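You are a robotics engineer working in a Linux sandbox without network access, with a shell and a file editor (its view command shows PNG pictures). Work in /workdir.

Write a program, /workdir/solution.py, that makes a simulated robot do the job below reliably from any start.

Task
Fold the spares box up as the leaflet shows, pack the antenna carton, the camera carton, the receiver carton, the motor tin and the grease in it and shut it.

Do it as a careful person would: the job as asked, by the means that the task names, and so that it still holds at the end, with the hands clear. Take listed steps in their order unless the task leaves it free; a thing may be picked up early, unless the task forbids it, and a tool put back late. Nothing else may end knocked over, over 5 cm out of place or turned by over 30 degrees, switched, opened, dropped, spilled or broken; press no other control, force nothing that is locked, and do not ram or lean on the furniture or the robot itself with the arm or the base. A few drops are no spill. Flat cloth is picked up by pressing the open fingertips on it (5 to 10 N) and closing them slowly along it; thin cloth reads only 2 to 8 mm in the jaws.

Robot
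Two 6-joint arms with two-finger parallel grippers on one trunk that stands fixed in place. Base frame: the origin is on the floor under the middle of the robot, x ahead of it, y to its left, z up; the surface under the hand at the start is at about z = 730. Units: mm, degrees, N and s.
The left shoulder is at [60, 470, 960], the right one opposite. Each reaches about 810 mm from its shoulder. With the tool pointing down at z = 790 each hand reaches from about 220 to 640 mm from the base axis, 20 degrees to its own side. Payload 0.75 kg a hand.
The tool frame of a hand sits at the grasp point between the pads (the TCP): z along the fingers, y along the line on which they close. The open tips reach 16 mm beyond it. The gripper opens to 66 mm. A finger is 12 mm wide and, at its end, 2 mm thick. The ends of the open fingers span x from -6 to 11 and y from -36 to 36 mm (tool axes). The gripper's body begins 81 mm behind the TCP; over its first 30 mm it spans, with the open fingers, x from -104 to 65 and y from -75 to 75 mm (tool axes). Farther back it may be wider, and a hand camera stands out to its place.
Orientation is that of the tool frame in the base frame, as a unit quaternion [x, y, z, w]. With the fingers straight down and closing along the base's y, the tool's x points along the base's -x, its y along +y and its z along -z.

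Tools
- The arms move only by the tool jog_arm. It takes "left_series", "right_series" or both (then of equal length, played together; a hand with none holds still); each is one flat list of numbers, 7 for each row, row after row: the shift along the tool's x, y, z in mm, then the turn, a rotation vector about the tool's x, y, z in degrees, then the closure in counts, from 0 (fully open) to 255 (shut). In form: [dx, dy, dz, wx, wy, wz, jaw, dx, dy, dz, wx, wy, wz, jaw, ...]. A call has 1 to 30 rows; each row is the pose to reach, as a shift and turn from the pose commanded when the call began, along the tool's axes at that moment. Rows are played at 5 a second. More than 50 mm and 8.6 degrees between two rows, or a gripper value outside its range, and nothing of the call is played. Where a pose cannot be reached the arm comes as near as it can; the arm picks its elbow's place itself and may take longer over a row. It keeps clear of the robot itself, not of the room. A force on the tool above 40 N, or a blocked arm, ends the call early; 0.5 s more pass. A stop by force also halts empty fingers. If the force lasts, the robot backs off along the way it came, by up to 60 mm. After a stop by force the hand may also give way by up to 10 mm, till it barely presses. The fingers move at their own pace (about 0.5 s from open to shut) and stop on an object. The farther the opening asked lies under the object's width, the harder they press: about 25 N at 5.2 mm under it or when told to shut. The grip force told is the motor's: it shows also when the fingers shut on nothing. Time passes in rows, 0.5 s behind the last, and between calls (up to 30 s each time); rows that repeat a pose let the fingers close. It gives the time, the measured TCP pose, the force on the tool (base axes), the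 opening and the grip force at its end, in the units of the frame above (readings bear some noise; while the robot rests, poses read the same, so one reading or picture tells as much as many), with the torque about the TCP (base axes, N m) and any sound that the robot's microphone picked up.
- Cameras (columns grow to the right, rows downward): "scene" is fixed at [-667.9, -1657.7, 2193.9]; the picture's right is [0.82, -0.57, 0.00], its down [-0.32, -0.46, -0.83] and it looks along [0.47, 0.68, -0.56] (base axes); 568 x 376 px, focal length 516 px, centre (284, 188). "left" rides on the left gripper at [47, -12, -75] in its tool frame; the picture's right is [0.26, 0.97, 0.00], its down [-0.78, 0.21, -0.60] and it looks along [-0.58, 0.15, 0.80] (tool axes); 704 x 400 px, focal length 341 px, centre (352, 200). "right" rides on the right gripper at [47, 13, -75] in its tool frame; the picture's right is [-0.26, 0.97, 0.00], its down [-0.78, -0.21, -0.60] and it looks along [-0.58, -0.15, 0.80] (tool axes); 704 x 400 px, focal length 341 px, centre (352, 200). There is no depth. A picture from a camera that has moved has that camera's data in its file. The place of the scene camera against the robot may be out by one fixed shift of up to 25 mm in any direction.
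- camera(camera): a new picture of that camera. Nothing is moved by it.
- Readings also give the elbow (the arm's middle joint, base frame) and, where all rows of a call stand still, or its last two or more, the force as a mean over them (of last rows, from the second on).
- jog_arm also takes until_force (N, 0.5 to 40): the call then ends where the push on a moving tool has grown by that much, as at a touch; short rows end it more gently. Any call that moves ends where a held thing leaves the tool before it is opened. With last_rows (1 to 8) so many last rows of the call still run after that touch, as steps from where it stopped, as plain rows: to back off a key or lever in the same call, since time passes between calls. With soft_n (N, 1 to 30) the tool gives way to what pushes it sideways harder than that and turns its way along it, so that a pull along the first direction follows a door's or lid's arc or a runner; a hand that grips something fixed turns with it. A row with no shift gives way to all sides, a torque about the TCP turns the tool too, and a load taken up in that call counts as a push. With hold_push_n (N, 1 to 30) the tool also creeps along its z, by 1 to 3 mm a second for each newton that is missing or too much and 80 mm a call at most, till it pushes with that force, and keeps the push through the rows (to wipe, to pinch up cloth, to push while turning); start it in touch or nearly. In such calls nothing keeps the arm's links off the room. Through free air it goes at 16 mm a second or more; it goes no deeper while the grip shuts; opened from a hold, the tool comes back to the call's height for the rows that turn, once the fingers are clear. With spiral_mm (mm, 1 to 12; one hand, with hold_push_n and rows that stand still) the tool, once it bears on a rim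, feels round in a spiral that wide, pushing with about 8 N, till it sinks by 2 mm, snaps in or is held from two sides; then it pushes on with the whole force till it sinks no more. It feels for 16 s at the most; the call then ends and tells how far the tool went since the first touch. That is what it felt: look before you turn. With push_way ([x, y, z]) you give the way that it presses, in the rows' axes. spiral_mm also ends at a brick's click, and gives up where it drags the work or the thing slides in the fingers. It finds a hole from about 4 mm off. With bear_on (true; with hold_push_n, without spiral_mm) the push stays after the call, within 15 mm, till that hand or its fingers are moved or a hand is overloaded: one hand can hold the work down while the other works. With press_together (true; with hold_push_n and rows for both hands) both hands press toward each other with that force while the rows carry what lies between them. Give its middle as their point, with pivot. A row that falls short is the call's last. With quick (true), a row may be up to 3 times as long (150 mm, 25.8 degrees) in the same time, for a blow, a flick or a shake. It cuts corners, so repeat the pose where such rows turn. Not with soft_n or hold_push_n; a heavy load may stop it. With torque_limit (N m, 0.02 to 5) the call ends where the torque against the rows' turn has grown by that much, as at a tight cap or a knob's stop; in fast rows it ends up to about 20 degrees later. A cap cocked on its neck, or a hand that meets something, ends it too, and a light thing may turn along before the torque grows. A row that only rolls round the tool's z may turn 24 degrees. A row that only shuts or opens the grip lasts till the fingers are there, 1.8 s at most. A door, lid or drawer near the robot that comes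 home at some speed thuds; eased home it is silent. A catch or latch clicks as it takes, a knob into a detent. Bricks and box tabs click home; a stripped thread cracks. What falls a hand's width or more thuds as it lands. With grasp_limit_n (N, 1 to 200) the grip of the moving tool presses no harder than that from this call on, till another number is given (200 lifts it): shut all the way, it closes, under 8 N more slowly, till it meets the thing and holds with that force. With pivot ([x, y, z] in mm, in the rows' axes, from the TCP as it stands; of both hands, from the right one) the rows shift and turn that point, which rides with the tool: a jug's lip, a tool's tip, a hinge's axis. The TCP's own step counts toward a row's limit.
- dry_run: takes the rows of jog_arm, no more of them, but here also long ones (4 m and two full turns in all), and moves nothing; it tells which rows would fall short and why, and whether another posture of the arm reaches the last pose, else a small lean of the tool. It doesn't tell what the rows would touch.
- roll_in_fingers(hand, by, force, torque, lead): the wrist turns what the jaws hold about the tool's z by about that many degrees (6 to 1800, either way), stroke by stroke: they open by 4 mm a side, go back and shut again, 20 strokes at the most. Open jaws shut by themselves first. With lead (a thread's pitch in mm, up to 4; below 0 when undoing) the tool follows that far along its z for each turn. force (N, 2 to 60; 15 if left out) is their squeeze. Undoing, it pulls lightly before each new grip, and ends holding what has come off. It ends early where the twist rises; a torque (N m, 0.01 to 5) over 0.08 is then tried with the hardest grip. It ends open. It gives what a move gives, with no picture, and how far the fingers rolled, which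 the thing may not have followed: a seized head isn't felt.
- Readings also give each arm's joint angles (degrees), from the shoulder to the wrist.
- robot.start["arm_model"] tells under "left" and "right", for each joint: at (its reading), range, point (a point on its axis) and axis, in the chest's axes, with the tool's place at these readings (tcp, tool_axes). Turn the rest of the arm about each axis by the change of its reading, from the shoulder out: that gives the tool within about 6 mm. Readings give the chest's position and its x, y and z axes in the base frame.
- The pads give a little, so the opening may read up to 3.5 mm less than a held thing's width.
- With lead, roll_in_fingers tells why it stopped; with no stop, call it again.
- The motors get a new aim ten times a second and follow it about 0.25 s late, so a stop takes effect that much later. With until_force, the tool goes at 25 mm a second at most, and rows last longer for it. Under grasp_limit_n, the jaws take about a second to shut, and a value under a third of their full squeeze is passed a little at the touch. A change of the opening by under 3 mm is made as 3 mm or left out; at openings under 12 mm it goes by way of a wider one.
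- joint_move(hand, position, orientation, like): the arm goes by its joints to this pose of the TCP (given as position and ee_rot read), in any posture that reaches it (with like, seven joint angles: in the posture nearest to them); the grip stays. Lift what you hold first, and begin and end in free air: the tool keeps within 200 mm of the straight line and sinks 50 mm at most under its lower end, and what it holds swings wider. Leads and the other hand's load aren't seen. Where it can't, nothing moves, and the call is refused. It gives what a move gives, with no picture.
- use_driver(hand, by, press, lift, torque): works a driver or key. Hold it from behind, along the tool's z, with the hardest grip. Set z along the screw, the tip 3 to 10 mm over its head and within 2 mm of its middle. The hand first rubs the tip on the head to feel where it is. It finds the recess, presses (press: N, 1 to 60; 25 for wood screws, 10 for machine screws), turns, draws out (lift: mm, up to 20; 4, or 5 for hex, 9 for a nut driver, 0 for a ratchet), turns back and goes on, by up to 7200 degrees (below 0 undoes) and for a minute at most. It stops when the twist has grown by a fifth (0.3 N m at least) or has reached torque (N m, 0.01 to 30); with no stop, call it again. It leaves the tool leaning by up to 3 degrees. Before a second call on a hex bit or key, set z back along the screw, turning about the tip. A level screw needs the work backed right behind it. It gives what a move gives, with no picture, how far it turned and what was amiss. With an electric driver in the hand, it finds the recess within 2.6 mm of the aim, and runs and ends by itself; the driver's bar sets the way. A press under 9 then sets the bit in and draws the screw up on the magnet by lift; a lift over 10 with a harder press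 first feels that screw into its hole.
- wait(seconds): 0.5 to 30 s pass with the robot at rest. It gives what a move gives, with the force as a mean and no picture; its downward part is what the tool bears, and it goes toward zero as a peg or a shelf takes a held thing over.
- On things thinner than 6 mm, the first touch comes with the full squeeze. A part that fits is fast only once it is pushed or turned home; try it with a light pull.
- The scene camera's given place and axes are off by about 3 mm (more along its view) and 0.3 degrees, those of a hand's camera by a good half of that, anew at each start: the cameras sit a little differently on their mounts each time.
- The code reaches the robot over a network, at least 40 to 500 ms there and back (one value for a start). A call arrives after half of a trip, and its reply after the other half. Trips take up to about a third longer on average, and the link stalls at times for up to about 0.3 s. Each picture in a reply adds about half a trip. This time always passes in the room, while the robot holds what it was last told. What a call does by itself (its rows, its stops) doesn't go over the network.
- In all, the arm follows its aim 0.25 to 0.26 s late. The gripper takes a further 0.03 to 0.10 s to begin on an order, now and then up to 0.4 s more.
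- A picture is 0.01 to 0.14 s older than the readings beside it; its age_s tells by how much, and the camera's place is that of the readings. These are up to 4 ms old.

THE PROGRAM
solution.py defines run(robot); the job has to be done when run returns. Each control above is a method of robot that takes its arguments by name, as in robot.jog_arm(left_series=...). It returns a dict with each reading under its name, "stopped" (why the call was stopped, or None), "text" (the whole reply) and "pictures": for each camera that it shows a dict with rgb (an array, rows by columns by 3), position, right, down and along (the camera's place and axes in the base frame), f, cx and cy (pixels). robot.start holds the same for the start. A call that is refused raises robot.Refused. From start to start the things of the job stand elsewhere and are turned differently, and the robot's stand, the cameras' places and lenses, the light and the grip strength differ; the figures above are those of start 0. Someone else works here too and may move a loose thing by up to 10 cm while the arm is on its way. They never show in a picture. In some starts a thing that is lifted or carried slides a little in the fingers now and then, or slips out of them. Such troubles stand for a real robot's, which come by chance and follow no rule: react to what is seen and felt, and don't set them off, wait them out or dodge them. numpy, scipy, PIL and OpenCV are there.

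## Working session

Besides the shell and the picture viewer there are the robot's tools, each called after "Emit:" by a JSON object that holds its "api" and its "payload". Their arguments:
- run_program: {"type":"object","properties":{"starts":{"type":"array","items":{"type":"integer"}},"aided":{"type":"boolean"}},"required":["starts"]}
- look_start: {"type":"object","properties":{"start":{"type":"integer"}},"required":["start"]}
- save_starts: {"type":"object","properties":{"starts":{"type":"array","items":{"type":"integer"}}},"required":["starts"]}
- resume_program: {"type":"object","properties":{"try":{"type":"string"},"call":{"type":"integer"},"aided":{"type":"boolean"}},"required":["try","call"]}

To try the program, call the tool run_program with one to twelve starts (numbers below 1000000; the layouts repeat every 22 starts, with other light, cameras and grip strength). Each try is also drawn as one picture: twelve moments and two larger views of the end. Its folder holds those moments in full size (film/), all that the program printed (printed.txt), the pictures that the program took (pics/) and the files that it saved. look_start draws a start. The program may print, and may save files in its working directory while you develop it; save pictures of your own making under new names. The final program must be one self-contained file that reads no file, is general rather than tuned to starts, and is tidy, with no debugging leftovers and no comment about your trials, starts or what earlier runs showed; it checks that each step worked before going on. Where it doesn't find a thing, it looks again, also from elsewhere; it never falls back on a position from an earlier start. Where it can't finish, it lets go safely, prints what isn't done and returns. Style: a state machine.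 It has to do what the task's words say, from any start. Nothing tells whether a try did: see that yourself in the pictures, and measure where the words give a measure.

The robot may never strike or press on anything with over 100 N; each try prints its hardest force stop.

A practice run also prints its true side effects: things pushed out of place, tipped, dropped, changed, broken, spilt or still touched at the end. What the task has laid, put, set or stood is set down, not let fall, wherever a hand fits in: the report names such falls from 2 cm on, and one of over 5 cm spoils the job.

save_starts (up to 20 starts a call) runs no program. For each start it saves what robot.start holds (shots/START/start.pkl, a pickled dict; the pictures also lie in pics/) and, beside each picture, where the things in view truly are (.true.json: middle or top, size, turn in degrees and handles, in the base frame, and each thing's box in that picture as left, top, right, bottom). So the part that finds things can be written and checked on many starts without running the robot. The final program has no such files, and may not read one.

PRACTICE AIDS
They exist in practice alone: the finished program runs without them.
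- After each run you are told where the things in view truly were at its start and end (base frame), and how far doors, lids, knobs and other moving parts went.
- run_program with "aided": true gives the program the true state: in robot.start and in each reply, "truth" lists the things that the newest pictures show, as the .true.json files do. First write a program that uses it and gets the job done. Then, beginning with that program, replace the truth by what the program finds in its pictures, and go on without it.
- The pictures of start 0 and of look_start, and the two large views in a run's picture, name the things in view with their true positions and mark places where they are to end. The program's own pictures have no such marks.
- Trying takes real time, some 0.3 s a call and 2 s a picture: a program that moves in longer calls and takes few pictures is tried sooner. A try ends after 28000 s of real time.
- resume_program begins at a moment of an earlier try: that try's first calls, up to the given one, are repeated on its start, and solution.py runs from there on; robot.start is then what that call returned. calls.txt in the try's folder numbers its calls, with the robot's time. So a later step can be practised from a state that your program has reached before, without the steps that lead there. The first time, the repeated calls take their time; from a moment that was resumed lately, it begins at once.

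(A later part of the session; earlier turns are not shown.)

```bash
cd /workdir && cat src/3_box.py
```

```text
class Cameras:
    """Points the hand cameras and takes their pictures."""

    ATTITUDES = ((15, 0), (15, 15), (30, 0), (30, 15), (0, 0), (0, 15), (-15, 15), (-15, 30), (-30, 30))

    def __init__(self, rig):
        self.rig, self.white = rig, {}
        self.mounts = {name: self.mount(name, rig.robot.start["pictures"][name]) for name in SIGN}

    def mount(self, name, shot):
        axes = Rotation.from_matrix(np.column_stack([shot["right"], shot["down"], shot["along"]]))
        return inverse(self.rig.hands[name].reading) @ frame(shot["position"], axes.as_rotvec(degrees=True))

    def viewpoint(self, name, target, height, yaw=0, attitudes=ATTITUDES):
        """A tool pose, this high over the table, from which the target (x, y) is in the middle of the picture."""
        arm = self.rig.hands[name].arm
        for tilt, lean in attitudes:
            pose = rx(-SIGN[name] * lean) @ rz(SIGN[name] * yaw) @ ry(tilt) @ DOWN
            along, eye = (pose @ self.mounts[name])[:3, 2:].T
            pose[:3, 3] = (*target[:2], TABLE) - eye + along * (height + eye[2]) / along[2]
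            lowest = apply(pose, np.vstack(HAND_SOLIDS + finger_solids(66)))[:, 2].min()
            if pose[0, 3] > 180 and lowest > TABLE + 50 and arm.room([pose, raised(pose, -25)]) > 10:
                return pose
        return None

    def take(self, name):
        shot = self.rig.call("camera", camera=name)["pictures"][name]
        hand, other = self.rig.hands[name], self.rig.hands[OTHER[name]]
        self.mounts[name] = self.mount(name, shot)
        blockers = [apply(hand.pose, solid) for solid in finger_solids(hand.gap)]
        blockers += [apply(other.pose, solid) for solid in finger_solids(other.gap) + HAND_SOLIDS]
        lens = shot["f"], np.array([shot["cx"], shot["cy"]]) - 0.5, shot["rgb"].shape[:2]
        picture = Picture(hand.arm.camera(hand.joints, self.mounts[name]), lens, blockers, shot["rgb"], self.white.get(name))
        self.white[name] = picture.white
        return picture

    def look(self, name, target, height=190, yaw=0, attitudes=ATTITUDES):
        """A picture of a place on the table; None if the hand cannot get it into view."""
        pose = self.viewpoint(name, target, height, yaw, attitudes)
        if pose is None:
            return None
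        self.rig.play({name: self.rig.route(name, Way(pose, 66), 130)}, step=35, turn=8, dwell=1, free=True)
        return self.take(name)


# ------------------------------------------------------------------------------------------------ folding the box

SIDES_PLACE, HEM_PLACE = on_table(315, 0, 0), on_table(330, -62, 90)
WINGS_PLACE, PACKING_PLACE = on_table(470, 0, 180), on_table(330, -28, 90)
HEM = ("front wall", "wall top", "inner wall")
LID = ("back wall", "lid", "flap")


def over_panels(*panels, behind=0.0):
    """The point (y, z) reached from a crease along panels given as (fold, length), and so far behind the last."""
    angles = np.cumsum([fold for fold, _ in panels])
    along = sum(length * ray(angle) for angle, (_, length) in zip(angles, panels))
    return (0, CARD / 2) + along - behind * ray(angles[-1] + 90)


class Box:
    """What is known of the box, and the ways to measure, move and hold it."""

    # Where a hand looks from to calibrate its arm: u of the target, height, yaw, tilt and lean.
    POSTURES = ((40, 280, 0, 15, 0), (130, 110, 0, -15, 30), (190, 100, -40, 0, 0), (-50, 110, -120, 0, 30),
                (-50, 110, 0, 30, 45), (60, 110, 160, 15, 45), (-50, 140, 160, 30, -10))
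    SURE, LIKELY = 0.94, 0.85

    def __init__(self, rig, cameras):
        self.rig, self.cameras = rig, cameras
        self.pose, self.folds = None, dict.fromkeys(list(MODEL.panels)[1:], 0.0)
        self.guesses, self.moved, self.picture = [], (), None
        self.watch, self.hold = ("left", 40, 0), None

    def find(self):
        """The flat card's rough pose, from the first place where a camera sees enough of it."""
        for name, target in (("left", (420, 90)), ("right", (420, 40)), ("left", (420, 260)), ("right", (420, -180))):
            self.rig.rest(OTHER[name])
            picture = self.cameras.look(name, target, 300)
            pose = search(picture, self.folds, range(-180, 180, 8))
            fit = align(picture, pose, self.folds, [], UNCALIBRATED)
            if fit.found > 100 and fit.share > 0.6:
                return on_table(*fit.pose[:2, 3], yaw_of(fit.pose))
        raise Trouble("the flat box is not to be seen")

    def calibrate(self):
        """Measures the flat card from several postures of each arm, and fits the arms' errors to that."""
        arms = {name: hand.arm for name, hand in self.rig.hands.items()}
        pose, sightings = self.find(), []
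        for name, hand in self.rig.hands.items():
            self.rig.rest(OTHER[name])
            for u, height, yaw, tilt, lean in self.POSTURES:
                attitudes = [(tilt - less, lean + more) for less, more in product((0, 12, 24), (0, 12, 24))]
                picture = self.cameras.look(name, apply(pose, (u, 0, 0)), height, yaw, attitudes)
                if picture is None:
                    continue
                fit = align(picture, pose, self.folds, [], UNCALIBRATED, (40, 24, 12, 6, 3, 3))
                if fit.share < 0.85:
                    guess = search(picture, self.folds, yaw_of(pose) + np.arange(-16, 17, 8))
                    fit = max(fit, align(picture, guess, self.folds, [], UNCALIBRATED), key=lambda each: each.found)
                if fit.found > 50 and fit.share > 0.7:
                    sightings.append(Sighting(name, hand.joints, self.cameras.mounts[name],
                                              inverse(picture.camera) @ fit.pose, fit.information))
                    pose, misfit = calibrate(arms, sightings, pose)
                    if misfit > 150:
                        raise Trouble("the box did not lie still")
            if sum(sighting.name == name for sighting in sightings) < 5:
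                raise Trouble(f"the {name} camera saw too little of the box")
        self.pose = pose

    def expect(self, *outcomes, certain=False):
        """Notes how the creases may stand next, likeliest first. Unless certain, they may also differ or stay as they are."""
        self.guesses = [{**self.folds, **outcome} for outcome in outcomes] + [self.folds] * (not certain)
        self.moved = () if certain else sorted({name for outcome in outcomes for name in outcome})

    def inspect(self):
        """Measures the box's pose and creases, if anything has touched it; searches if it is not where it was."""
        if not self.guesses:
            return
        name, u, v = self.watch
        place, results = self.pose, []
        for height, yaw, part in ((190, 0, 1), (260, -20, 0.5), (330, 15, 0), (220, 0, 0.6)):
            picture = self.cameras.look(name, apply(place, (u * part, v * part, 0)), height, yaw)
            if picture is None:
                continue
            result = measure(picture, place, self.guesses, self.moved)
            for angles in self.guesses:
                if result.trust < self.SURE:
                    pose = search(picture, angles, yaw_of(place) + np.arange(-96, 97, 8))
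                    creases = [crease for crease in angles if angles[crease] or crease in self.moved]
                    result = max(result, measure(picture, pose, [angles], creases), key=lambda each: each.trust)
            results.append(result)
            if result.trust > self.SURE and apart(result.pose, place)[0] < 45:
                break
            place = result.pose if result.trust > self.LIKELY else place
        else:
            results.sort(key=lambda each: each.trust)
        if not results or results[-1].trust < self.LIKELY:
            raise Trouble("the box does not look as it should")
        _, self.pose, self.folds, self.picture = results[-1]
        self.guesses, self.moved = [], ()

    def bench(self, name, u, v):
        """A hand's bench at a point of the box, with the box's axes that come nearest to the robot's."""
        return Bench(self.rig, name, self.pose @ at(u, v, 0) @ rz(-90 * round(yaw_of(self.pose) / 90)))

    def is_at(self, place, slack=1):
        shift, turn = apart(self.pose, place)
        return shift < 9 * slack and turn < 4 * slack

    def let_go(self):
        if self.hold:
            self.hold = None
            self.guesses = self.guesses or [self.folds]
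        self.rig.rest(*sorted(SIGN, key=lambda name: -self.rig.hands[name].pose[2, 3]))

    def bring(self, place):
        for _ in range(4):
            if self.is_at(place):
                return
            self.let_go()
            self.expect()
            walls = [name for name in SIGN if self.folds[name + " side"] > 70]
            if walls:
                self.carry(place, walls)
            else:
                self.drag(place)
            self.rig.rest(OTHER[self.watch[0]])
            self.inspect()
        if not self.is_at(place, 2):
            raise Trouble("the box cannot be moved to its place")

    def drag(self, place):
        """Slides the flat card with the fingertips of both hands."""
        poses, paths = glide(self.pose, place), {}
        for name, hand in self.rig.hands.items():
            choices = [[at(*apply(pose, (u, v * SIGN[name], CARD))) @ rx(-SIGN[name] * lean) @ DOWN @ FINGERTIPS
                        for pose in poses] for (u, v), lean in product(((0, 108), (45, 75), (-35, 75)), (10, 20, 30, 38))]
            paths[name] = max(choices, key=lambda path, arm=hand.arm: min(arm.room(path), 14))
        for name, path in paths.items():
            self.rig.go(name, Way(raised(path[0], 10), 0), exact=False)
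        self.rig.play({name: [Way(path[0], 0), Way(path[0], 0, (0, 0, -7))] for name, path in paths.items()}, step=4)
        pulls = {name: (path[-1] - path[0])[:2, 3] / (apart(path[0], path[-1])[0] + 3) * 3 for name, path in paths.items()}
        self.rig.play({name: [Way(pose, 0, (*pulls[name], -7)) for pose in path] + [Way(path[-1], 0, (0, 0, -7))]
                       for name, path in paths.items()}, step=10)
        self.rig.play({name: [Way(hand.pose, 0), Way(raised(hand.pose, 12), 0), Way(raised(hand.pose, 60), 0)]
                       for name, hand in self.rig.hands.items()}, step=12)
        self.pose = place

    def carry(self, place, walls):
        """Takes the box by one of its standing sides and slides it."""
        poses = glide(self.pose, place)
        choices = [(name, [pose @ at(0, SIDE_V * SIGN[wall], 28) @ rz(turn) @ DOWN @ FINGERTIPS for pose in poses])
                   for name in SIGN for wall in walls for turn in (0, 180)]
        name, path = max(choices, key=lambda choice: self.rig.hands[choice[0]].arm.room(choice[1]))
        self.rig.go(name, Way(raised(path[0], 30), 36), clear=100)
        self.rig.play({name: [Way(path[0], 36)] + [Way(path[0], 0)] * 4}, step=10)
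        if self.rig.hands[name].gap > 1.0:
            self.pose = place
            self.rig.play({name: [Way(pose, 0) for pose in path[1:]]}, step=15, turn=6)
        end = self.rig.hands[name].aim.pose
        self.rig.play({name: [Way(end, 30), Way(end, 30), Way(raised(end, 60), 30)]}, step=12)

    def prepare(self, place, worker, watch, hold):
        """Has the box at its place, held by the other hand at (u, v, lean, force) and measured by the worker's camera."""
        self.watch = worker, *watch
        if self.hold == (worker, hold) and self.is_at(place, 2.5):
            return
        self.bring(place)
        self.let_go()
        u, v, lean, force = hold
        bench = self.bench(OTHER[worker], u, v)
        self.hold = worker, hold
        self.expect()
        bench.go(bench.tips((0, 13), lean, 0))
        bench.play(bench.tips((0, CARD), lean, 0), bench.tips((0, CARD), lean, 0, (0, 7 - force)), step=4)
        bench.press([bench.tips((0, CARD), lean, 0, (0, -force - more)) for more in (-3.5, 0, 3.5)], force + 6)
        self.inspect()
        if apart(self.bench(OTHER[worker], u, v).pose, bench.pose)[0] > 12 or not self.is_at(place, 2.5):
            raise Trouble("the box has moved")


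class Folder:
    """The folds. Card springs back, so each crease is taken well past the angle at which it is to stay."""

    def __init__(self, rig, box):
        self.rig, self.box = rig, box

    def pry(self, bench, reach, gap, lean, push, lift, top=45):
        """Raises a flat panel by the friction of a finger pushed against its edge. Tells whether it came along."""
        holder = self.rig.hands[OTHER[bench.hand.name]]
        held = holder.aim

        def push_on(keys, step):
            ways = [bench.outer(point, lean + more, gap, force) for point, more, force in keys]
            braces = [Way(held.pose, held.gap, held.force - np.multiply(way.force, (0.6, 0.6, 0))) for way in ways]
            self.rig.play({bench.hand.name: ways, holder.name: braces}, step=step)

        start = -reach - 9
        bench.go(bench.outer((start, 50), lean, gap), bench.outer((start, 6), lean, gap))
        bench.press([bench.outer((start, z), lean, gap) for z in (2.5, 0.5, -1.5, -3, -4.5)], 9)
        bench.pose = raised(bench.pose, np.clip(bench.outer_place()[1], -3, 2.5))
        bench.hand.aim = bench.outer((start, 0), lean, gap)
        push_on([((start + 3, 0), 0, (0, -2)), ((-reach, 0), 0, (2, -3)), ((-reach, 0), 0, (push, -3))], 3)
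        edge = bench.outer_place()[0]
        bench.hand.aim = bench.outer((edge, 0), lean, gap, (push, -3))
        crease = np.array([edge + reach, 0])
        under = crease[0] > 10
        if not under:
            push_on([(crease + reach * ray(a), a / 4, lift * min(a / 14, 1) * ray(a + 90)
                      - push * np.interp(a, (20, 45), (1, 0.6)) * ray(a)) for a in (0, 2, 5, *range(10, top + 1, 5))], 5)
        end, lean = bench.outer_place(), lean + (0 if under else top / 4)
        bench.hand.settle()
        push_on([(point, 0, (0, 0)) for point in (end, end + (-8, 2), (start - 6, end[1] + 2))], 8)
        return under or (abs(np.linalg.norm(end - crease) - reach) < 7 and end[1] > 0.4 * reach)

    def sweep(self, bench, reach, height, top, force, leans, gaps):
        """Pushes a raised panel over from behind, this far from its crease; the lean and the opening change on the way."""
        def way(angle, share=1):
            radius = np.interp(angle, (0, 30, 70), (reach - 2, reach - 9, height))
            gap = np.interp(angle, (100, 150), gaps)
            push = share * force * np.interp(angle, (10, 90, 180), (0, 0.8, 1.3)) * ray(angle + 90)
            y, z = over_panels((angle, radius), behind=1.5 if gap else 3.5)
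            return bench.outer((y, max(z, 4)), np.interp(angle, (30, 110), leans), gap, push)

        free = min(top, 144)
        bench.go(bench.outer((-reach - 14, 22), leans[0], gaps[0]), bench.outer((-reach - 9, 4), leans[0], gaps[0]), clear=0)
        bench.play(*(way(angle) for angle in (*range(2, free, 8), free)), step=5, dwell=2)
        bench.press([way(angle) for angle in range(free + 4, top + 1, 4)], 25)
        clear = [bench.outer((-0.9 * reach, z), leans[1], gaps[0]) for z in (0.8 * reach, reach + 30)]
        bench.play(*(way(angle, 0) for angle in np.arange(min(top - 10, 150), top / 2, -12)), *clear, step=8)

    def side(self, name):
        box = self.box
        box.prepare(SIDES_PLACE, name, (20, 50 * SIGN[name]), (0, -30 * SIGN[name], 27, 15))
        bench, side = box.bench(name, 0, SIDE_V * SIGN[name]), name + " side"
        box.expect({side: 86, name + " front ear": -38, name + " back ear": -38}, {side: 30})
        if box.folds[side] > 55 or self.pry(bench, 46, 66, 10, 14, 4.5):
            self.sweep(bench, 46, 36, 172, 4, (30, 26), (66, 14))

    def ear(self, name, which):
        """Pinches an ear of a standing side from above and turns it inward."""
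        box, end = self.box, 1 if which == "back" else -1
        box.prepare(SIDES_PLACE, name, (20, 50 * SIGN[name]), (0, -30 * SIGN[name], 27, 15))
        bench, ear = box.bench(name, end * EAR_U, SIDE_V * SIGN[name]), f"{name} {which} ear"
        side, start, top, rest = box.folds[name + " side"], box.folds[ear], 156, 85

        def pinch(angle, gap=0, height=27, side=84):
            place = at(0, 0, CARD / 2) @ rx(90 - side) @ rz(end * angle) @ at(end * 34, 0, height)
            return bench.way(place @ rz(90 - end * 90) @ DOWN @ FINGERTIPS, gap)

        box.expect({ear: 80})
        bench.go(pinch(start, 36, 75, side), pinch(start, 36, 52, side))
        bench.play(pinch(start, 36, 27, side), *[pinch(start, 0, 27, side)] * 4, step=10)
        if bench.hand.gap < 1:
            rest = start
        else:
            bench.play(*(pinch(angle) for angle in (*np.arange(start, top, 8), top)), turn=8, dwell=1)
            bench.play(*(pinch(angle) for angle in np.linspace(top, rest, 10)), turn=8)
        bench.play(*[pinch(rest, 20, 27, side)] * 3, pinch(rest, 20, 80, side), step=12)

    def flatten_back_ear(self, name):
        """Squeezes a back ear against its side, so that it stays clear of the rising back wall. Tells if it was caught."""
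        box = self.box
        box.prepare(SIDES_PLACE, name, (20, 50 * SIGN[name]), (0, -30 * SIGN[name], 27, 15))
        bench = box.bench(name, EAR_U, SIDE_V * SIGN[name])

        def finger(x, y, gap=66, height=24, lean=10):
            return bench.way(at(x, y, height) @ rx(lean) @ rz(180) @ DOWN @ FINGERTIPS @ at(0, gap / 2, 0), gap)

        box.expect({name + " back ear": 95})
        bench.go(finger(32, 24, height=80), finger(32, 24, height=52))
        bench.play(finger(30, 24), *(finger(*-38 * ray(angle) * (1, -1)) for angle in (55, 75, 95, 115, 135)),
                   finger(-28, 20, 40), finger(-28, 10, 16, lean=7), *[finger(-28, 4.5, 0, lean=4)] * 4, step=12)
        caught = bench.hand.gap > 3.5
        bench.play(*[finger(-28, 20, 30)] * 2, finger(-28, 20, 30, 85), step=12)
        return caught

    def hem_bench(self, held_at=30):
        self.box.prepare(HEM_PLACE, "right", (-60, 0), (held_at, 0, 38, 17))
        return self.box.bench("right", -FRONT_U, 0)

    def raise_front(self):
        bench, front = self.hem_bench(), HEM[0]
        self.box.expect({front: 41}, {front: 12})
        if self.box.folds[front] > 15 or self.pry(bench, 97, 66, 10, 9, 3, top=40):
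            self.sweep(bench, 97, 70, 88, 2.5, (30, 22), (40, 40))

    def crease_wall_top(self):
        """Pinches the front panel just beyond the front wall and bends it there."""
        bench, start = self.hem_bench(), self.box.folds[HEM[0]]

        def pinch(front, top, gap=0, along=1):
            return bench.tips(over_panels((front, WALL), (top, along)), 90 - front - top, gap)

        self.box.expect(dict(zip(HEM, (30, 40, 0))))
        bench.go(pinch(start, 0, 30, 85), pinch(start, 0, 30, 62))
        bench.play(pinch(start, 0, 30), *[pinch(start, 0)] * 4, step=10)
        if bench.hand.gap < 1:
            return bench.play(*[pinch(start, 0, 30)] * 2, pinch(start, 0, 30, 85), step=12)
        bench.play(*(pinch(*angles) for angles in tween([(start, 0), (14, 92)], 12)))
        return bench.play(pinch(31, 45), *[pinch(31, 45, 20)] * 2, pinch(31, 45, 20, 75))

    def roll_hem(self, bench):
        """Stands the front wall up and rolls the inner wall over the ears, till its tabs drag on the base."""
        def roll(front, top, inner, along, lean, gap, push, down, behind=2.5):
            point = over_panels((front, WALL), (top, WALL_TOP), (inner, along), behind=behind)
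            return bench.inner(point, lean, gap, (push, -down))

        def shove(front, lean, behind=1.5):
            return bench.outer(over_panels((front, 38), behind=behind), lean, 46)

        start = [self.box.folds[name] for name in HEM]
        keys = [(*start, 26, 15, 54, 0, 0), (82, 55, 3, 26, 15, 54, 3, 0), (84, 75, 10, 26, 15, 54, 2, 5),
                (86, 80, 25, 27, 12, 52, 1, 8), (88, 82, 45, 30, 8, 46, 0, 6), (89, 85, 60, 35, 2, 36, 0, 3)]
        self.box.expect(dict(zip(HEM, (50, 53, 45))), dict(zip(HEM, (45, 50, 10))))
        if start[2] < 30:
            bench.go(roll(*keys[0], 28).raised(60), roll(*keys[0], 28))
            bench.play(*(roll(*key) for key in tween(keys[:2], 5) + tween(keys[1:], 2)[1:]), step=8)
        else:
            bench.go(shove(start[0], 45, 25).raised(60), shove(start[0], 45, 25))
            bench.play(*(shove(*key) for key in tween([(start[0], 45), (88, 25)], 5)),
                       *(roll(*key) for key in ((88, 60, 55, 30, 12, 42, 0, 0), *keys[-2:])), step=8)

    def lock_hem(self):
        """Squeezes the hem shut and presses its tabs into their slots. Tells whether they clicked."""
        bench = self.hem_bench(48)

        def clamp(y, z, lean, gap, down=0):
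            return bench.inner((y, z), lean, gap, (0, -down))

        self.roll_hem(bench)
        self.box.expect(dict(zip(HEM, (90, 90, 89))), dict(zip(HEM, (50, 53, 52))), certain=True)
        self.rig.heard = ""
        for _ in range(2):
            # Rocking the hand one way lifts the tabs over the base, rocking it back sets them into the slots.
            bench.insist(clamp(27, 8, -4, 30), clamp(27, 7, -7, 30), step=4, grasp_limit_n=200)
            squeeze = ((22, -7, 22), (16, -5, 14), (10, -3, 6), (6, -1, 0), (6, 1, 0), (5, -1, 0), (5, -4, 0))
            for y, lean, gap in squeeze:
                bench.insist(clamp(y, 7, lean, gap, 2), dwell=1)
            bench.insist(clamp(5, 7, -2, 0), dwell=3, grasp_limit_n=9)
            bench.insist(*[clamp(5, 7, -2, 0, 18)] * 3, clamp(5, 7, -2, 0))
            if "click" in self.rig.heard:
                break
        bench.play(*[clamp(16, 8, 2, 24)] * 2, clamp(16, 62, 2, 24), step=8, grasp_limit_n=200)
        bench.play(*[clamp(7, 62, 0, 0)] * 2, clamp(7, 53, 0, 0), step=5)
        bench.play(clamp(7, 49, 0, 0), *[clamp(7, 49, 0, 0, 18)] * 2, clamp(7, 50, 0, 0), clamp(7, 70, 0, 0), step=5)
        return "click" in self.rig.heard

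    def flap(self):
        box = self.box
        box.prepare(HEM_PLACE, "left", (215, 0), (176, 0, 36, 17))
        bench = box.bench("left", FLAP_U, 0)
        box.expect({"flap": 62}, {"flap": 20})
        if self.pry(bench, 37, 18, 20, 16, 7):
            self.sweep(bench, 37, 26.5, 125, 7, (33, 45), (0, 0))

    def wing(self, side):
        box, name = self.box, side if abs(yaw_of(WINGS_PLACE)) < 90 else OTHER[side]
        box.prepare(WINGS_PLACE, name, (140, 45 * SIGN[side]), (170, -8 * SIGN[side], 34, 18))
        bench, wing = box.bench(name, WING_U, WING_V * SIGN[side]), side + " wing"
        box.expect({wing: 92}, {wing: 25})
        if box.folds[wing] > 55 or self.pry(bench, 39, 30, 13, 16, 6):
            self.sweep(bench, 38, 27.5, 172, 5, (30, 28), (50, 14))

    def back_the_box(self):
        """Sets the right fingertips on the front wall's upper edge, so that the box cannot slide away from its lid."""
        box = self.box
        if box.hold == "front" and box.is_at(PACKING_PLACE, 2.5):
            return
        box.bring(PACKING_PLACE)
        box.let_go()
        box.inspect()
        box.let_go()
        stop, box.hold = box.bench("right", -FRONT_U - CARD / 2, 0), "front"
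        stop.go(stop.tips((-20, 90), 52, 8), stop.tips((-5, 54), 52, 8))
        stop.play(stop.tips((2.5, 45), 52, 8), stop.tips((2.5, 45), 52, 8, (1, -5)), step=4)
        stop.press([stop.tips((2.5, 45), 52, 8, (1, -force)) for force in (9, 13)], 18)

    def crease_back(self, bench):
        """Pulls the lid up by its flap, which bends the back wall's crease and leaves room for a finger."""
        flap = self.box.folds["flap"]

        def pinch(back, gap=0, along=13, bend=0, pull=0):
            point = over_panels((back, FLAP_U - BACK_U), (flap - bend, along))
            return bench.tips(point, 90 - back - flap + bend, gap, pull * (ray(back) + ray(back + 90) / 2))

        bench.go(pinch(0, 34, 75), pinch(0, 34, 45))
        bench.play(pinch(0, 34), *[pinch(0)] * 4, step=10)
        rest = 24 * (bench.hand.gap > 1)
        if rest:
            bench.play(*(pinch(56 * share, bend=7 * share, pull=4) for share in np.linspace(0, 1, 13)[1:]), step=15)
            bench.play(*(pinch(back) for back in np.linspace(46, rest, 4)), step=15)
        bench.play(*[pinch(rest, 24)] * 2, pinch(rest, 24, 60), step=15)

    def raise_back(self):
        self.back_the_box()
        self.box.watch = "left", 110, 0
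        self.box.expect({"back wall": 22, "lid": 2})
        self.crease_back(self.box.bench("left", BACK_U, 0))

    def shut(self):
        """The left hand stands the back wall up and swings the lid over while the right hand tucks the flap in."""
        box = self.box
        self.back_the_box()
        bench, front = box.bench("left", BACK_U, 0), box.bench("right", BACK_U, 0)
        back_wall, lid_length = LID_U - BACK_U, FLAP_U - LID_U

        def lift(back, lid, lean, force=0, along=98, gap=0, behind=2):
            point = over_panels((back, back_wall), (lid, along + 16), behind=behind) - 16 * ray(max(back + lid, 113 - lean))
            return bench.inner(point, lean, gap, force * ray(back + lid + 90))

        def clamp(lid, force, push):
            upper = over_panels((90, back_wall), (lid, 52), behind=2)
            span = upper - (-2.5, 32)
            return bench.inner(upper, np.degrees(np.arctan2(span[1], span[0])), np.linalg.norm(span) - 2,
                               force * ray(lid + 180) + (push, 0))

        def tuck(lid, flap, force=0, behind=2):
            point = over_panels((90, back_wall), (lid, lid_length), (flap, 22), behind=behind)
            return front.outer(point * (-1, 1), 45, 0, force * ray(180 + lid + flap) * (-1, 1))

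        box.watch = "left", 20, 0
        box.expect(*(dict(zip(LID, folds)) for folds in ((89, 91, 88), (45, 40, 65), (45, 15, 65), (88, 70, 65), (88, 83, 15))))
        bench.go(bench.tips((-200, 120), 40, 0), bench.tips((-182, 26), 52, 0), lift(14, 0, 52, behind=12), clear=130)
        keys = [(20, 2, 52, 0, 98, 0), (45, 10, 52, 1, 98, 0), (70, 12, 52, 1.5, 98, 0), (84, 14, 52, 2, 80, 30),
                (86, 22, 54, 3, 52, 64), (90, 45, 53, 4, 52, 64)]
        bench.play(*(lift(*key) for key in tween(keys, 3)[1:]), *(clamp(lid, 5, 4) for lid in (50, 55, 60, 64)), step=10)
        self.rig.play({"right": [front.hand.aim.slack(), front.outer((-142, 50), 50, 8), front.outer((-154, 75), 45, 0),
                                 tuck(64, 62, 0, 10)],
                       "left": [clamp(64, 5, 1)]}, step=10)
        self.rig.play({"right": [tuck(64, 62), tuck(64, 85, 3), tuck(64, 110, 6), tuck(70, 108, 6), tuck(77, 102, 6)],
                       "left": [clamp(64, 5, 1), clamp(64, 5, 4), clamp(64, 5, 8), clamp(70, 5, 8), clamp(77, 6, 8)]}, step=6)
        self.rig.play({"right": [tuck(77, 90), tuck(77, 90, 0, 20)], "left": [clamp(77, 7, 4), clamp(77, 7, 3)]}, step=6)
        bench.play(clamp(84, 7, 3), clamp(90, 7, 3), step=6, dwell=2)
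        bench.hand.settle()
        pose = bench.hand.pose
        bench.play(bench.hand.aim, *(Way(at(0, y, z) @ pose, 66) for y, z in ((12, 12), (60, 70))), step=8)
        box.let_go()
```

```bash
cd /workdir && sed -n 1,420p src/4_job.py
```

```text
# ------------------------------------------------------------------------------------------- handling the spares

def in_work_area(points, box):
    """Which table points the card or the hands will sweep while the box is moved and folded."""
    flat = np.vstack(MODEL.solids(np.eye(4), {}))
    swept = np.vstack([apply(pose, flat)[:, :2] for pose in glide(box, SIDES_PLACE, 2)])
    hull = cv2.convexHull(swept.astype(np.float32))
    dragged = np.array([cv2.pointPolygonTest(hull, (float(x), float(y)), True) > -15 for x, y in points[:, :2]])
    x, y = points[:, :2].T
    return dragged | ((x < 470) & (y > -255) & (y < 300)) | ((np.hypot(x - 322, y + 15) < 300) & (y > -190))


class Stock:
    """Where the spares are, and the ways to move them."""

    SURVEY = ((450, 150), (450, 380), (560, 260), (330, 260))
    MAP_CENTRE, MAP_HALF, MAP_CELL = np.array([450.0, 0.0]), 140, 4.0
    HOVER = at(25, 0, -80)

    def __init__(self, rig, cameras, box):
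        self.rig, self.cameras, self.box = rig, cameras, box
        self.places, self.bare = {}, None
        self.in_hand, self.astray = None, None
        self.set_in, self.tries = set(), Counter()

    def spot(self, picture, spare):
        """A spare's pose in a picture, whether it stands on the table, on the card or on another spare."""
        floor = self.places[spare][2, 3] - TABLE if spare in self.places else 0
        if floor > 10:
            return find_spare(picture, spare, floor)
        pose = find_spare(picture, spare)
        if pose is not None and (np.abs(self.in_box(pose[:3, 3])[:2] - (75, 0)) < (145, SIDE_V)).all():
            return find_spare(picture, spare, CARD)
        return pose

    def survey(self):
        """Looks the table over for the spares and for bare places."""
        pictures, views = [], {}
        for name in sorted(SIGN, key=lambda name: abs(self.rig.hands[name].pose[1, 3])):
            self.rig.rest(OTHER[name])
            for x, y in self.SURVEY[:2]:
                pictures.append(self.cameras.look(name, (x, y * SIGN[name]), 280))
        for picture, spare in product(pictures, SPARES):
            pose = self.spot(picture, spare)
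            if pose is not None:
                views.setdefault(spare, []).append((np.linalg.norm((pose - picture.camera)[:3, 3]), pose))
        self.places = {spare: min(found, key=lambda view: view[0])[1] for spare, found in views.items()}
        self.bare = bare_table(pictures, self.MAP_CENTRE, self.MAP_HALF, self.MAP_CELL)
        for spare in SPARES:
            if spare not in self.places:
                self.locate(spare)

    def peer(self, spare, name, target, height):
        """Looks for a spare from as straight above a place as the hand can."""
        self.rig.rest(OTHER[name])
        picture = self.cameras.look(name, target, height, attitudes=((33, 0), (33, 12), (25, 0), (25, 15), *Cameras.ATTITUDES))
        return None if picture is None else self.spot(picture, spare)

    def locate(self, spare):
        """Finds a spare where it was last, in the box or anywhere on the table, and measures it from close by."""
        looks = [(spare.hand, self.box.pose[:2, 3], 220)]
        looks += [(name, (x, y * SIGN[name]), 240) for name in (spare.hand, OTHER[spare.hand]) for x, y in self.SURVEY[::-1]]
        if spare in self.places:
            last = self.places[spare][:2, 3]
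            self.places[spare] = on_table(*last)
            looks = [(spare.hand, last, 150), (spare.hand, last + (40, 0), 260), *looks]
        for name, target, height in looks:
            pose = self.peer(spare, name, target, height)
            if pose is not None:
                closer = self.peer(spare, name, pose[:2, 3], 150) if np.linalg.norm(pose[:2, 3] - target) > 25 else None
                self.places[spare] = pose if closer is None else closer
                if spare is self.astray and self.cover(spare) > 0.3:
                    self.places[spare] = raised(self.places[spare], 15)
                return
        raise Trouble(f"the {spare.name} is not to be seen")

    def in_box(self, points):
        return apply(inverse(self.box.pose), points)

    def outline(self, spare, scale=1.0):
        return apply(self.places[spare], spare.solid() * scale)

    def others(self, spare):
        return [self.outline(other) for other in self.places if other is not spare]

    def cover(self, spare, scale=1.0):
        """The largest share of a spare's outline, at this scale, that another spare has in common with it."""
        outline = self.outline(spare, scale)
        return max((common_area(outline, other) for other in self.others(spare)), default=0) / (np.prod(spare.size[:2]) * scale ** 2)

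    def is_in_the_way(self, spare):
        shoulder = self.rig.hands[spare.hand].arm.shoulder
        far = np.linalg.norm((self.places[spare][:3, 3] - shoulder)[:2]) > 560
        return far or in_work_area(self.outline(spare), self.box.pose).any()

    def slot(self, spare):
        """A spare's place in the box; it follows the spares between which it has to fit."""
        u, v, yaw = spare.slot
        shifts = [self.in_box(self.places[each][:3, 3])[1] - each.slot[1] for each in spare.between if each in self.set_in]
        return self.box.pose @ at(u, v + np.clip(sum(shifts) / 2, -5, 5), CARD) @ rz(yaw)

    def is_packed(self, spare):
        """Whether a spare was set near enough to its slot to leave room for the others and for the wings and flap."""
        step = step_between(self.slot(spare), self.places[spare])
        u, v, _ = self.in_box(self.outline(spare)).T
        last = all(self.tries[each] for each in SPARES)
        slack = 3 if last else 1 + max(self.tries[spare] - 1, 0) / 2
        return (spare in self.set_in and np.linalg.norm(step[:2]) < 5 * slack and u.min() > -47 and u.max() < 57
                and np.abs(v).max() < 77 and (spare.round or abs((step[5] + 90) % 180 - 90) < 6 * slack))

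    def free_spots(self, spare):
        """Bare places outside the work area, the handiest first."""
        steps = np.arange(-self.MAP_HALF, self.MAP_HALF + 1) * self.MAP_CELL
        points = np.stack(np.meshgrid(*(self.MAP_CENTRE[:, None] + steps), indexing="ij"), -1)[::2, ::2].reshape(-1, 2)
        room = cv2.distanceTransform(self.bare, cv2.DIST_L2, 5)[::2, ::2].ravel() * self.MAP_CELL
        radius = np.hypot(*spare.size[:2]) / 2
        for other in SPARES:
            if other is not spare and other in self.places:
                gap = np.linalg.norm(points - self.places[other][:2, 3], axis=1) - np.hypot(*other.size[:2]) / 2
                room = np.minimum(room, gap)
        reach = np.linalg.norm(points - self.rig.hands[spare.hand].arm.shoulder[:2], axis=1)
        usable = (room > radius + 8) & (reach < 550) & (points[:, 0] > 330) & (np.abs(points[:, 1]) < 470)
        points, cost = points[usable], (0.05 * reach + np.maximum(radius + 24 - room, 0) * 4)[usable]
        for angle in range(0, 360, 45):
            outside = ~in_work_area(points + (radius + 8) * ray(angle), self.box.pose) if len(points) else []
            points, cost = points[outside], cost[outside]
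        return points[np.argsort(cost)]

    def obstacles(self, spare):
        """The other spares and the standing panels of card that are close to a spare."""
        walls = [solid for solid in MODEL.solids(self.box.pose, self.box.folds) if solid[:, 2].max() > TABLE + 20]
        return [solid for solid in self.others(spare) + walls if common_area(solid, self.outline(spare, 3))]

    def plan(self, spare, goal, exact):
        """Tool poses that take a spare to a goal, and its width between the jaws. An exact goal also fixes its yaw."""
        arm, start = self.rig.hands[spare.hand].arm, self.places[spare]
        length, width, height = spare.size
        turns = (0, 180) if exact or spare.round or length > 58 else (0, 180, 90, 270)
        pitches = (0, 10, -10, 18, -18, 28, -28, 38, -38)[:5 if exact else 9]
        options = product(pitches, (0,) if exact else (0, 10, -10, 20, -20, 26, -26), turns,
                          range(0, 360, 15) if spare.round else (0, 180), (0,) if exact else (0, 30, -30, 60, -60, 90, -90))
        heights = (55, 44) if self.box.folds[HEM[0]] > 45 else (38, 38)
        choices = []
        for pitch, roll, turn, spin, twist in options:
            source = start @ rz(spin)
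            target = goal if exact else on_table(*goal[:2, 3], yaw_of(source) + twist)
            yaws = [(yaw_of(pose) + turn + 180) % 360 - 180 for pose in (source, target)]
            cost = abs(pitch) + 3 * abs(roll) + 20 * (turn % 180 > 0) + 0.1 * abs(yaws[0] - yaws[1]) + 0.05 * np.abs(yaws).sum()
            choices.append((cost, len(choices), source, target, pitch, roll, turn))
        for obstacles, (_, _, source, target, pitch, roll, turn) in product((self.obstacles(spare), []), sorted(choices)):
            across = length if turn % 180 else width
            depth = max(height - 11, 2 + (across / 2 + 8) * abs(np.sin(np.radians(roll))))
            grasp = at(spare.grip * exact, 0, depth) @ rz(turn) @ rx(roll) @ ry(pitch) @ DOWN @ FINGERTIPS
            fingers = [apply(source @ grasp, block((-10, 17), side * (across / 2 + np.array([4, 16])), (16,))) for side in (1, -1)]
            if any(common_area(*pair) for pair in product(fingers, obstacles)) or arm.room([source @ grasp]) < 4:
                continue
            carried = [raised(pose, np.interp(apart(pose, self.box.pose)[0], (180, 250), heights)) for pose in glide(source, target, 8)]
            path = [pose @ grasp for pose in (source, *carried, target)]
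            if arm.room(path) > 4 and arm.room([path[0] @ self.HOVER]) > 2:
                return path, across
        raise Trouble(f"the {spare.name} cannot be reached")

    def approach(self, spare, goal, exact):
        """Brings the hand over a spare and looks at it there, till it is where it was thought to be."""
        self.rig.rest(OTHER[spare.hand])
        path, across = self.plan(spare, goal, exact)
        for _ in range(4):
            before = path[0]
            self.rig.go(spare.hand, Way(before @ self.HOVER, 66), clear=100, exact=False)
            pose = self.spot(self.cameras.take(spare.hand), spare)
            if pose is None:
                self.locate(spare)
            else:
                self.places[spare] = pose
            path, across = self.plan(spare, goal, exact)
            if apart(path[0], before)[0] < (5 if pose is None else 25):
                break
        return path, across

    def check_grip(self, spare, across):
        if not across - 8 < self.rig.hands[spare.hand].gap < across + 6:
            raise Trouble(f"the {spare.name} is not well in the fingers")

    def move(self, spare, goal, exact):
        name, hand = spare.hand, self.rig.hands[spare.hand]
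        path, across = self.approach(spare, goal, exact)
        opening, shut = min(across + (9 if spare in self.set_in else 16), 66), across - 12
        self.rig.go(name, Way(raised(path[0], 52), opening), clear=60, exact=False)
        self.astray = spare
        self.set_in.discard(spare)
        self.rig.lower(name, Way(path[0], opening), 34, 19)
        if hand.pose[2, 3] > path[0][2, 3] + 3.5:
            self.rig.play({name: [Way(path[0], opening, (0, 0, -4))]})
        if hand.pose[2, 3] > path[0][2, 3] + 6:
            raise Trouble(f"the fingers did not get down beside the {spare.name}")
        self.in_hand = spare, across, path[0]
        self.rig.play({name: [Way(path[0], shut)]}, dwell=3)
        self.check_grip(spare, across)
        off_centre = at(*step_between(path[0], hand.pose)[:3] * (1, 0, 1))
        path = [pose @ off_centre for pose in path]
        self.rig.play({name: [Way(path[1], shut)]}, step=12)
        self.check_grip(spare, across)
        self.rig.play({name: [Way(pose, shut) for pose in path[2:-1]]}, step=22, turn=8, free=True)
        self.check_grip(spare, across)
        self.rig.lower(name, Way(raised(path[-1], -0.5), shut), *((40, 27) if exact else (20,)))
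        self.check_grip(spare, across)
        if hand.pose[2, 3] > path[-1][2, 3] + (6 if exact else 14):
            raise Trouble(f"the {spare.name} came down on something")
        self.in_hand, self.places[spare] = None, goal
        self.rig.play({name: [Way(path[-1], across + 6)] * 3 + [Way(raised(path[-1], 70), across + 6)]}, step=10)

    def put_back(self):
        """Sets a spare that is still in the fingers down where it came from; one that has slipped out lies below them."""
        spare, across, source = self.in_hand
        hand = self.rig.hands[spare.hand]
        if hand.gap < across - 8:
            self.places[spare] = on_table(*hand.pose[:2, 3])
        elif apart(hand.pose, source)[0] > 8:
            self.rig.go(spare.hand, Way(raised(source, 15), across - 12), clear=70)
            self.rig.press(spare.hand, [Way(raised(source, z), across - 12) for z in (10, 5, 0)], 12)
        self.in_hand = None
        self.rig.play({spare.hand: [Way(hand.pose, min(across + 9, 66))] * 3}, free=True)

    def park(self, spare):
        spots = self.free_spots(spare)
        if not len(spots):
            raise Trouble(f"there is no room for the {spare.name}")
        cell = np.round((spots[0] - self.MAP_CENTRE) / self.MAP_CELL).astype(int) + self.MAP_HALF
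        self.bare[tuple(cell)] = 0
        self.move(spare, on_table(*spots[0]), exact=False)
        self.locate(spare)
        self.astray = None

    def pack(self, spare):
        self.box.watch = spare.hand, 10, 0
        self.box.expect()
        self.move(spare, self.slot(spare), exact=True)
        self.astray = None
        self.set_in.add(spare)
        self.tries[spare] += 1

    def retrieve(self):
        """Finds the spare whose move was cut short, and takes it away from any other that it may lie or lean on."""
        self.locate(self.astray)
        if self.cover(self.astray, 1.25) > 0:
            self.park(self.astray)
        self.astray = None

    def review(self):
        """Measures the spares that are in or at the box, in the newest picture of it or else one by one."""
        for spare in SPARES:
            if apart(self.places[spare], self.box.pose)[0] < 170:
                pose = self.spot(self.box.picture, spare)
                if pose is None:
                    self.locate(spare)
                else:
                    self.places[spare] = pose


# ------------------------------------------------------------------------------------------------------- the job

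class State(Enum):
    CALIBRATE = "find the flat box"
    CLEAR = "make room for folding"
    SIDES = "fold the sides up"
    EARS = "fold the ears in"
    HEM = "fold and lock the front wall"
    FLAP = "crease the lid's flap"
    WINGS = "crease the lid's wings"
    PACK = "pack the spares"
    SHUT = "shut the lid"
    DONE = "done"


class Job:
    """The state machine. A visit to a state checks what has been reached, then does one action or moves on."""

    VISITS, TROUBLES = 24, 7

    def __init__(self, robot):
        self.rig = Rig(robot)
        self.cameras = Cameras(self.rig)
        self.box = Box(self.rig, self.cameras)
        self.folder = Folder(self.rig, self.box)
        self.stock = Stock(self.rig, self.cameras, self.box)
        self.state, self.visits, self.troubles, self.felt = State.CALIBRATE, Counter(), Counter(), set()

    def calibrate(self):
        for name, hand in self.rig.hands.items():
            hand.arm.errors = Arm.PERFECT
            self.rig.swing(name, at(330, 300 * SIGN[name], 1000) @ DOWN)
        self.box.calibrate()
        return State.CLEAR

    def clear(self):
        stock = self.stock
        if stock.bare is None or len(stock.places) < len(SPARES):
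            stock.survey()
        if stock.astray:
            stock.retrieve()
        in_the_way = [spare for spare in SPARES if stock.is_in_the_way(spare)]
        if not in_the_way:
            self.box.expect()
            self.rig.rest("right")
            return State.SIDES
        stock.park(max(in_the_way, key=lambda spare: (spare.hand, spare.size[0])))
        return State.CLEAR

    def sides(self):
        self.box.inspect()
        for name in ("right", "left"):
            if self.box.folds[name + " side"] < 76:
                self.folder.side(name)
                return State.SIDES
        return State.EARS

    def ears(self):
        self.box.inspect()
        for name in ("left", "right"):
            if self.box.folds[name + " back ear"] < 55:
                self.folder.ear(name, "back")
            elif name + " back ear" not in self.felt:
                if self.folder.flatten_back_ear(name):
                    self.felt.add(name + " back ear")
            elif self.box.folds[name + " front ear"] < 55:
                self.folder.ear(name, "front")
            else:
                continue
            return State.EARS
        return State.HEM

    def hem(self):
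        self.box.inspect()
        front, top, inner = (self.box.folds[name] for name in HEM)
        if "tabs" in self.felt and front > 80:
            return State.FLAP
        if top + inner > 25:
            if self.folder.lock_hem():
                self.felt.add("tabs")
        elif front > 30:
            self.folder.crease_wall_top()
        else:
            self.folder.raise_front()
        return State.HEM

    def flap(self):
        self.box.inspect()
        if self.box.folds["flap"] > 48:
            return State.WINGS
        self.folder.flap()
        return State.FLAP

    def wings(self):
        self.box.inspect()
        for side in SIGN:
            if self.box.folds[side + " wing"] < 84:
                self.folder.wing(side)
                return State.WINGS
        return State.PACK

    def pack(self):
        box, stock = self.box, self.stock
        if box.hold or not box.is_at(PACKING_PLACE, 2.5):
            box.let_go()
            box.watch = "left", 30, 0
            box.bring(PACKING_PLACE)
        box.inspect()
        if stock.astray:
            box.expect()
            stock.retrieve()
            return State.PACK
        stock.review()
        for spare in SPARES:
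            if not stock.is_packed(spare):
                stock.pack(spare)
                return State.PACK
        return State.SHUT

    def shut(self):
        self.box.inspect()
        back, lid, flap = (self.box.folds[name] for name in LID)
        if back > 82 and back + lid > 176 and flap > 60:
            return State.DONE
        if back < 12:
            self.folder.raise_back()
        else:
            self.folder.shut()
        return State.SHUT

    def let_go(self):
        """Sets down what is carried, opens the fingers and draws both hands back."""
        if self.stock.in_hand:
            self.stock.put_back()
        for name, hand in self.rig.hands.items():
            hand.settle()
            if hand.pose[2, 3] < TABLE + 130:
                gap = max(hand.gap, 20) if hand.gap > 1 else 0
                self.rig.play({name: [Way(hand.pose, gap)] * 3 + [Way(hand.pose @ at(0, 0, -45), gap)]},
                              step=12, grasp_limit_n=200)
        self.box.let_go()

    def step(self):
        """One visit to the present state."""
        self.visits[self.state] += 1
        try:
            self.state = getattr(self, self.state.name.lower())()
        except Trouble as trouble:
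            print(f"Trouble while trying to {self.state.value}: {trouble}")
            self.troubles[self.state] += 1
            self.recover()

    def recover(self):
        for _ in range(3):
            try:
                return self.let_go()
            except Trouble as trouble:
                print(f"Trouble while letting go: {trouble}")
        return None
```

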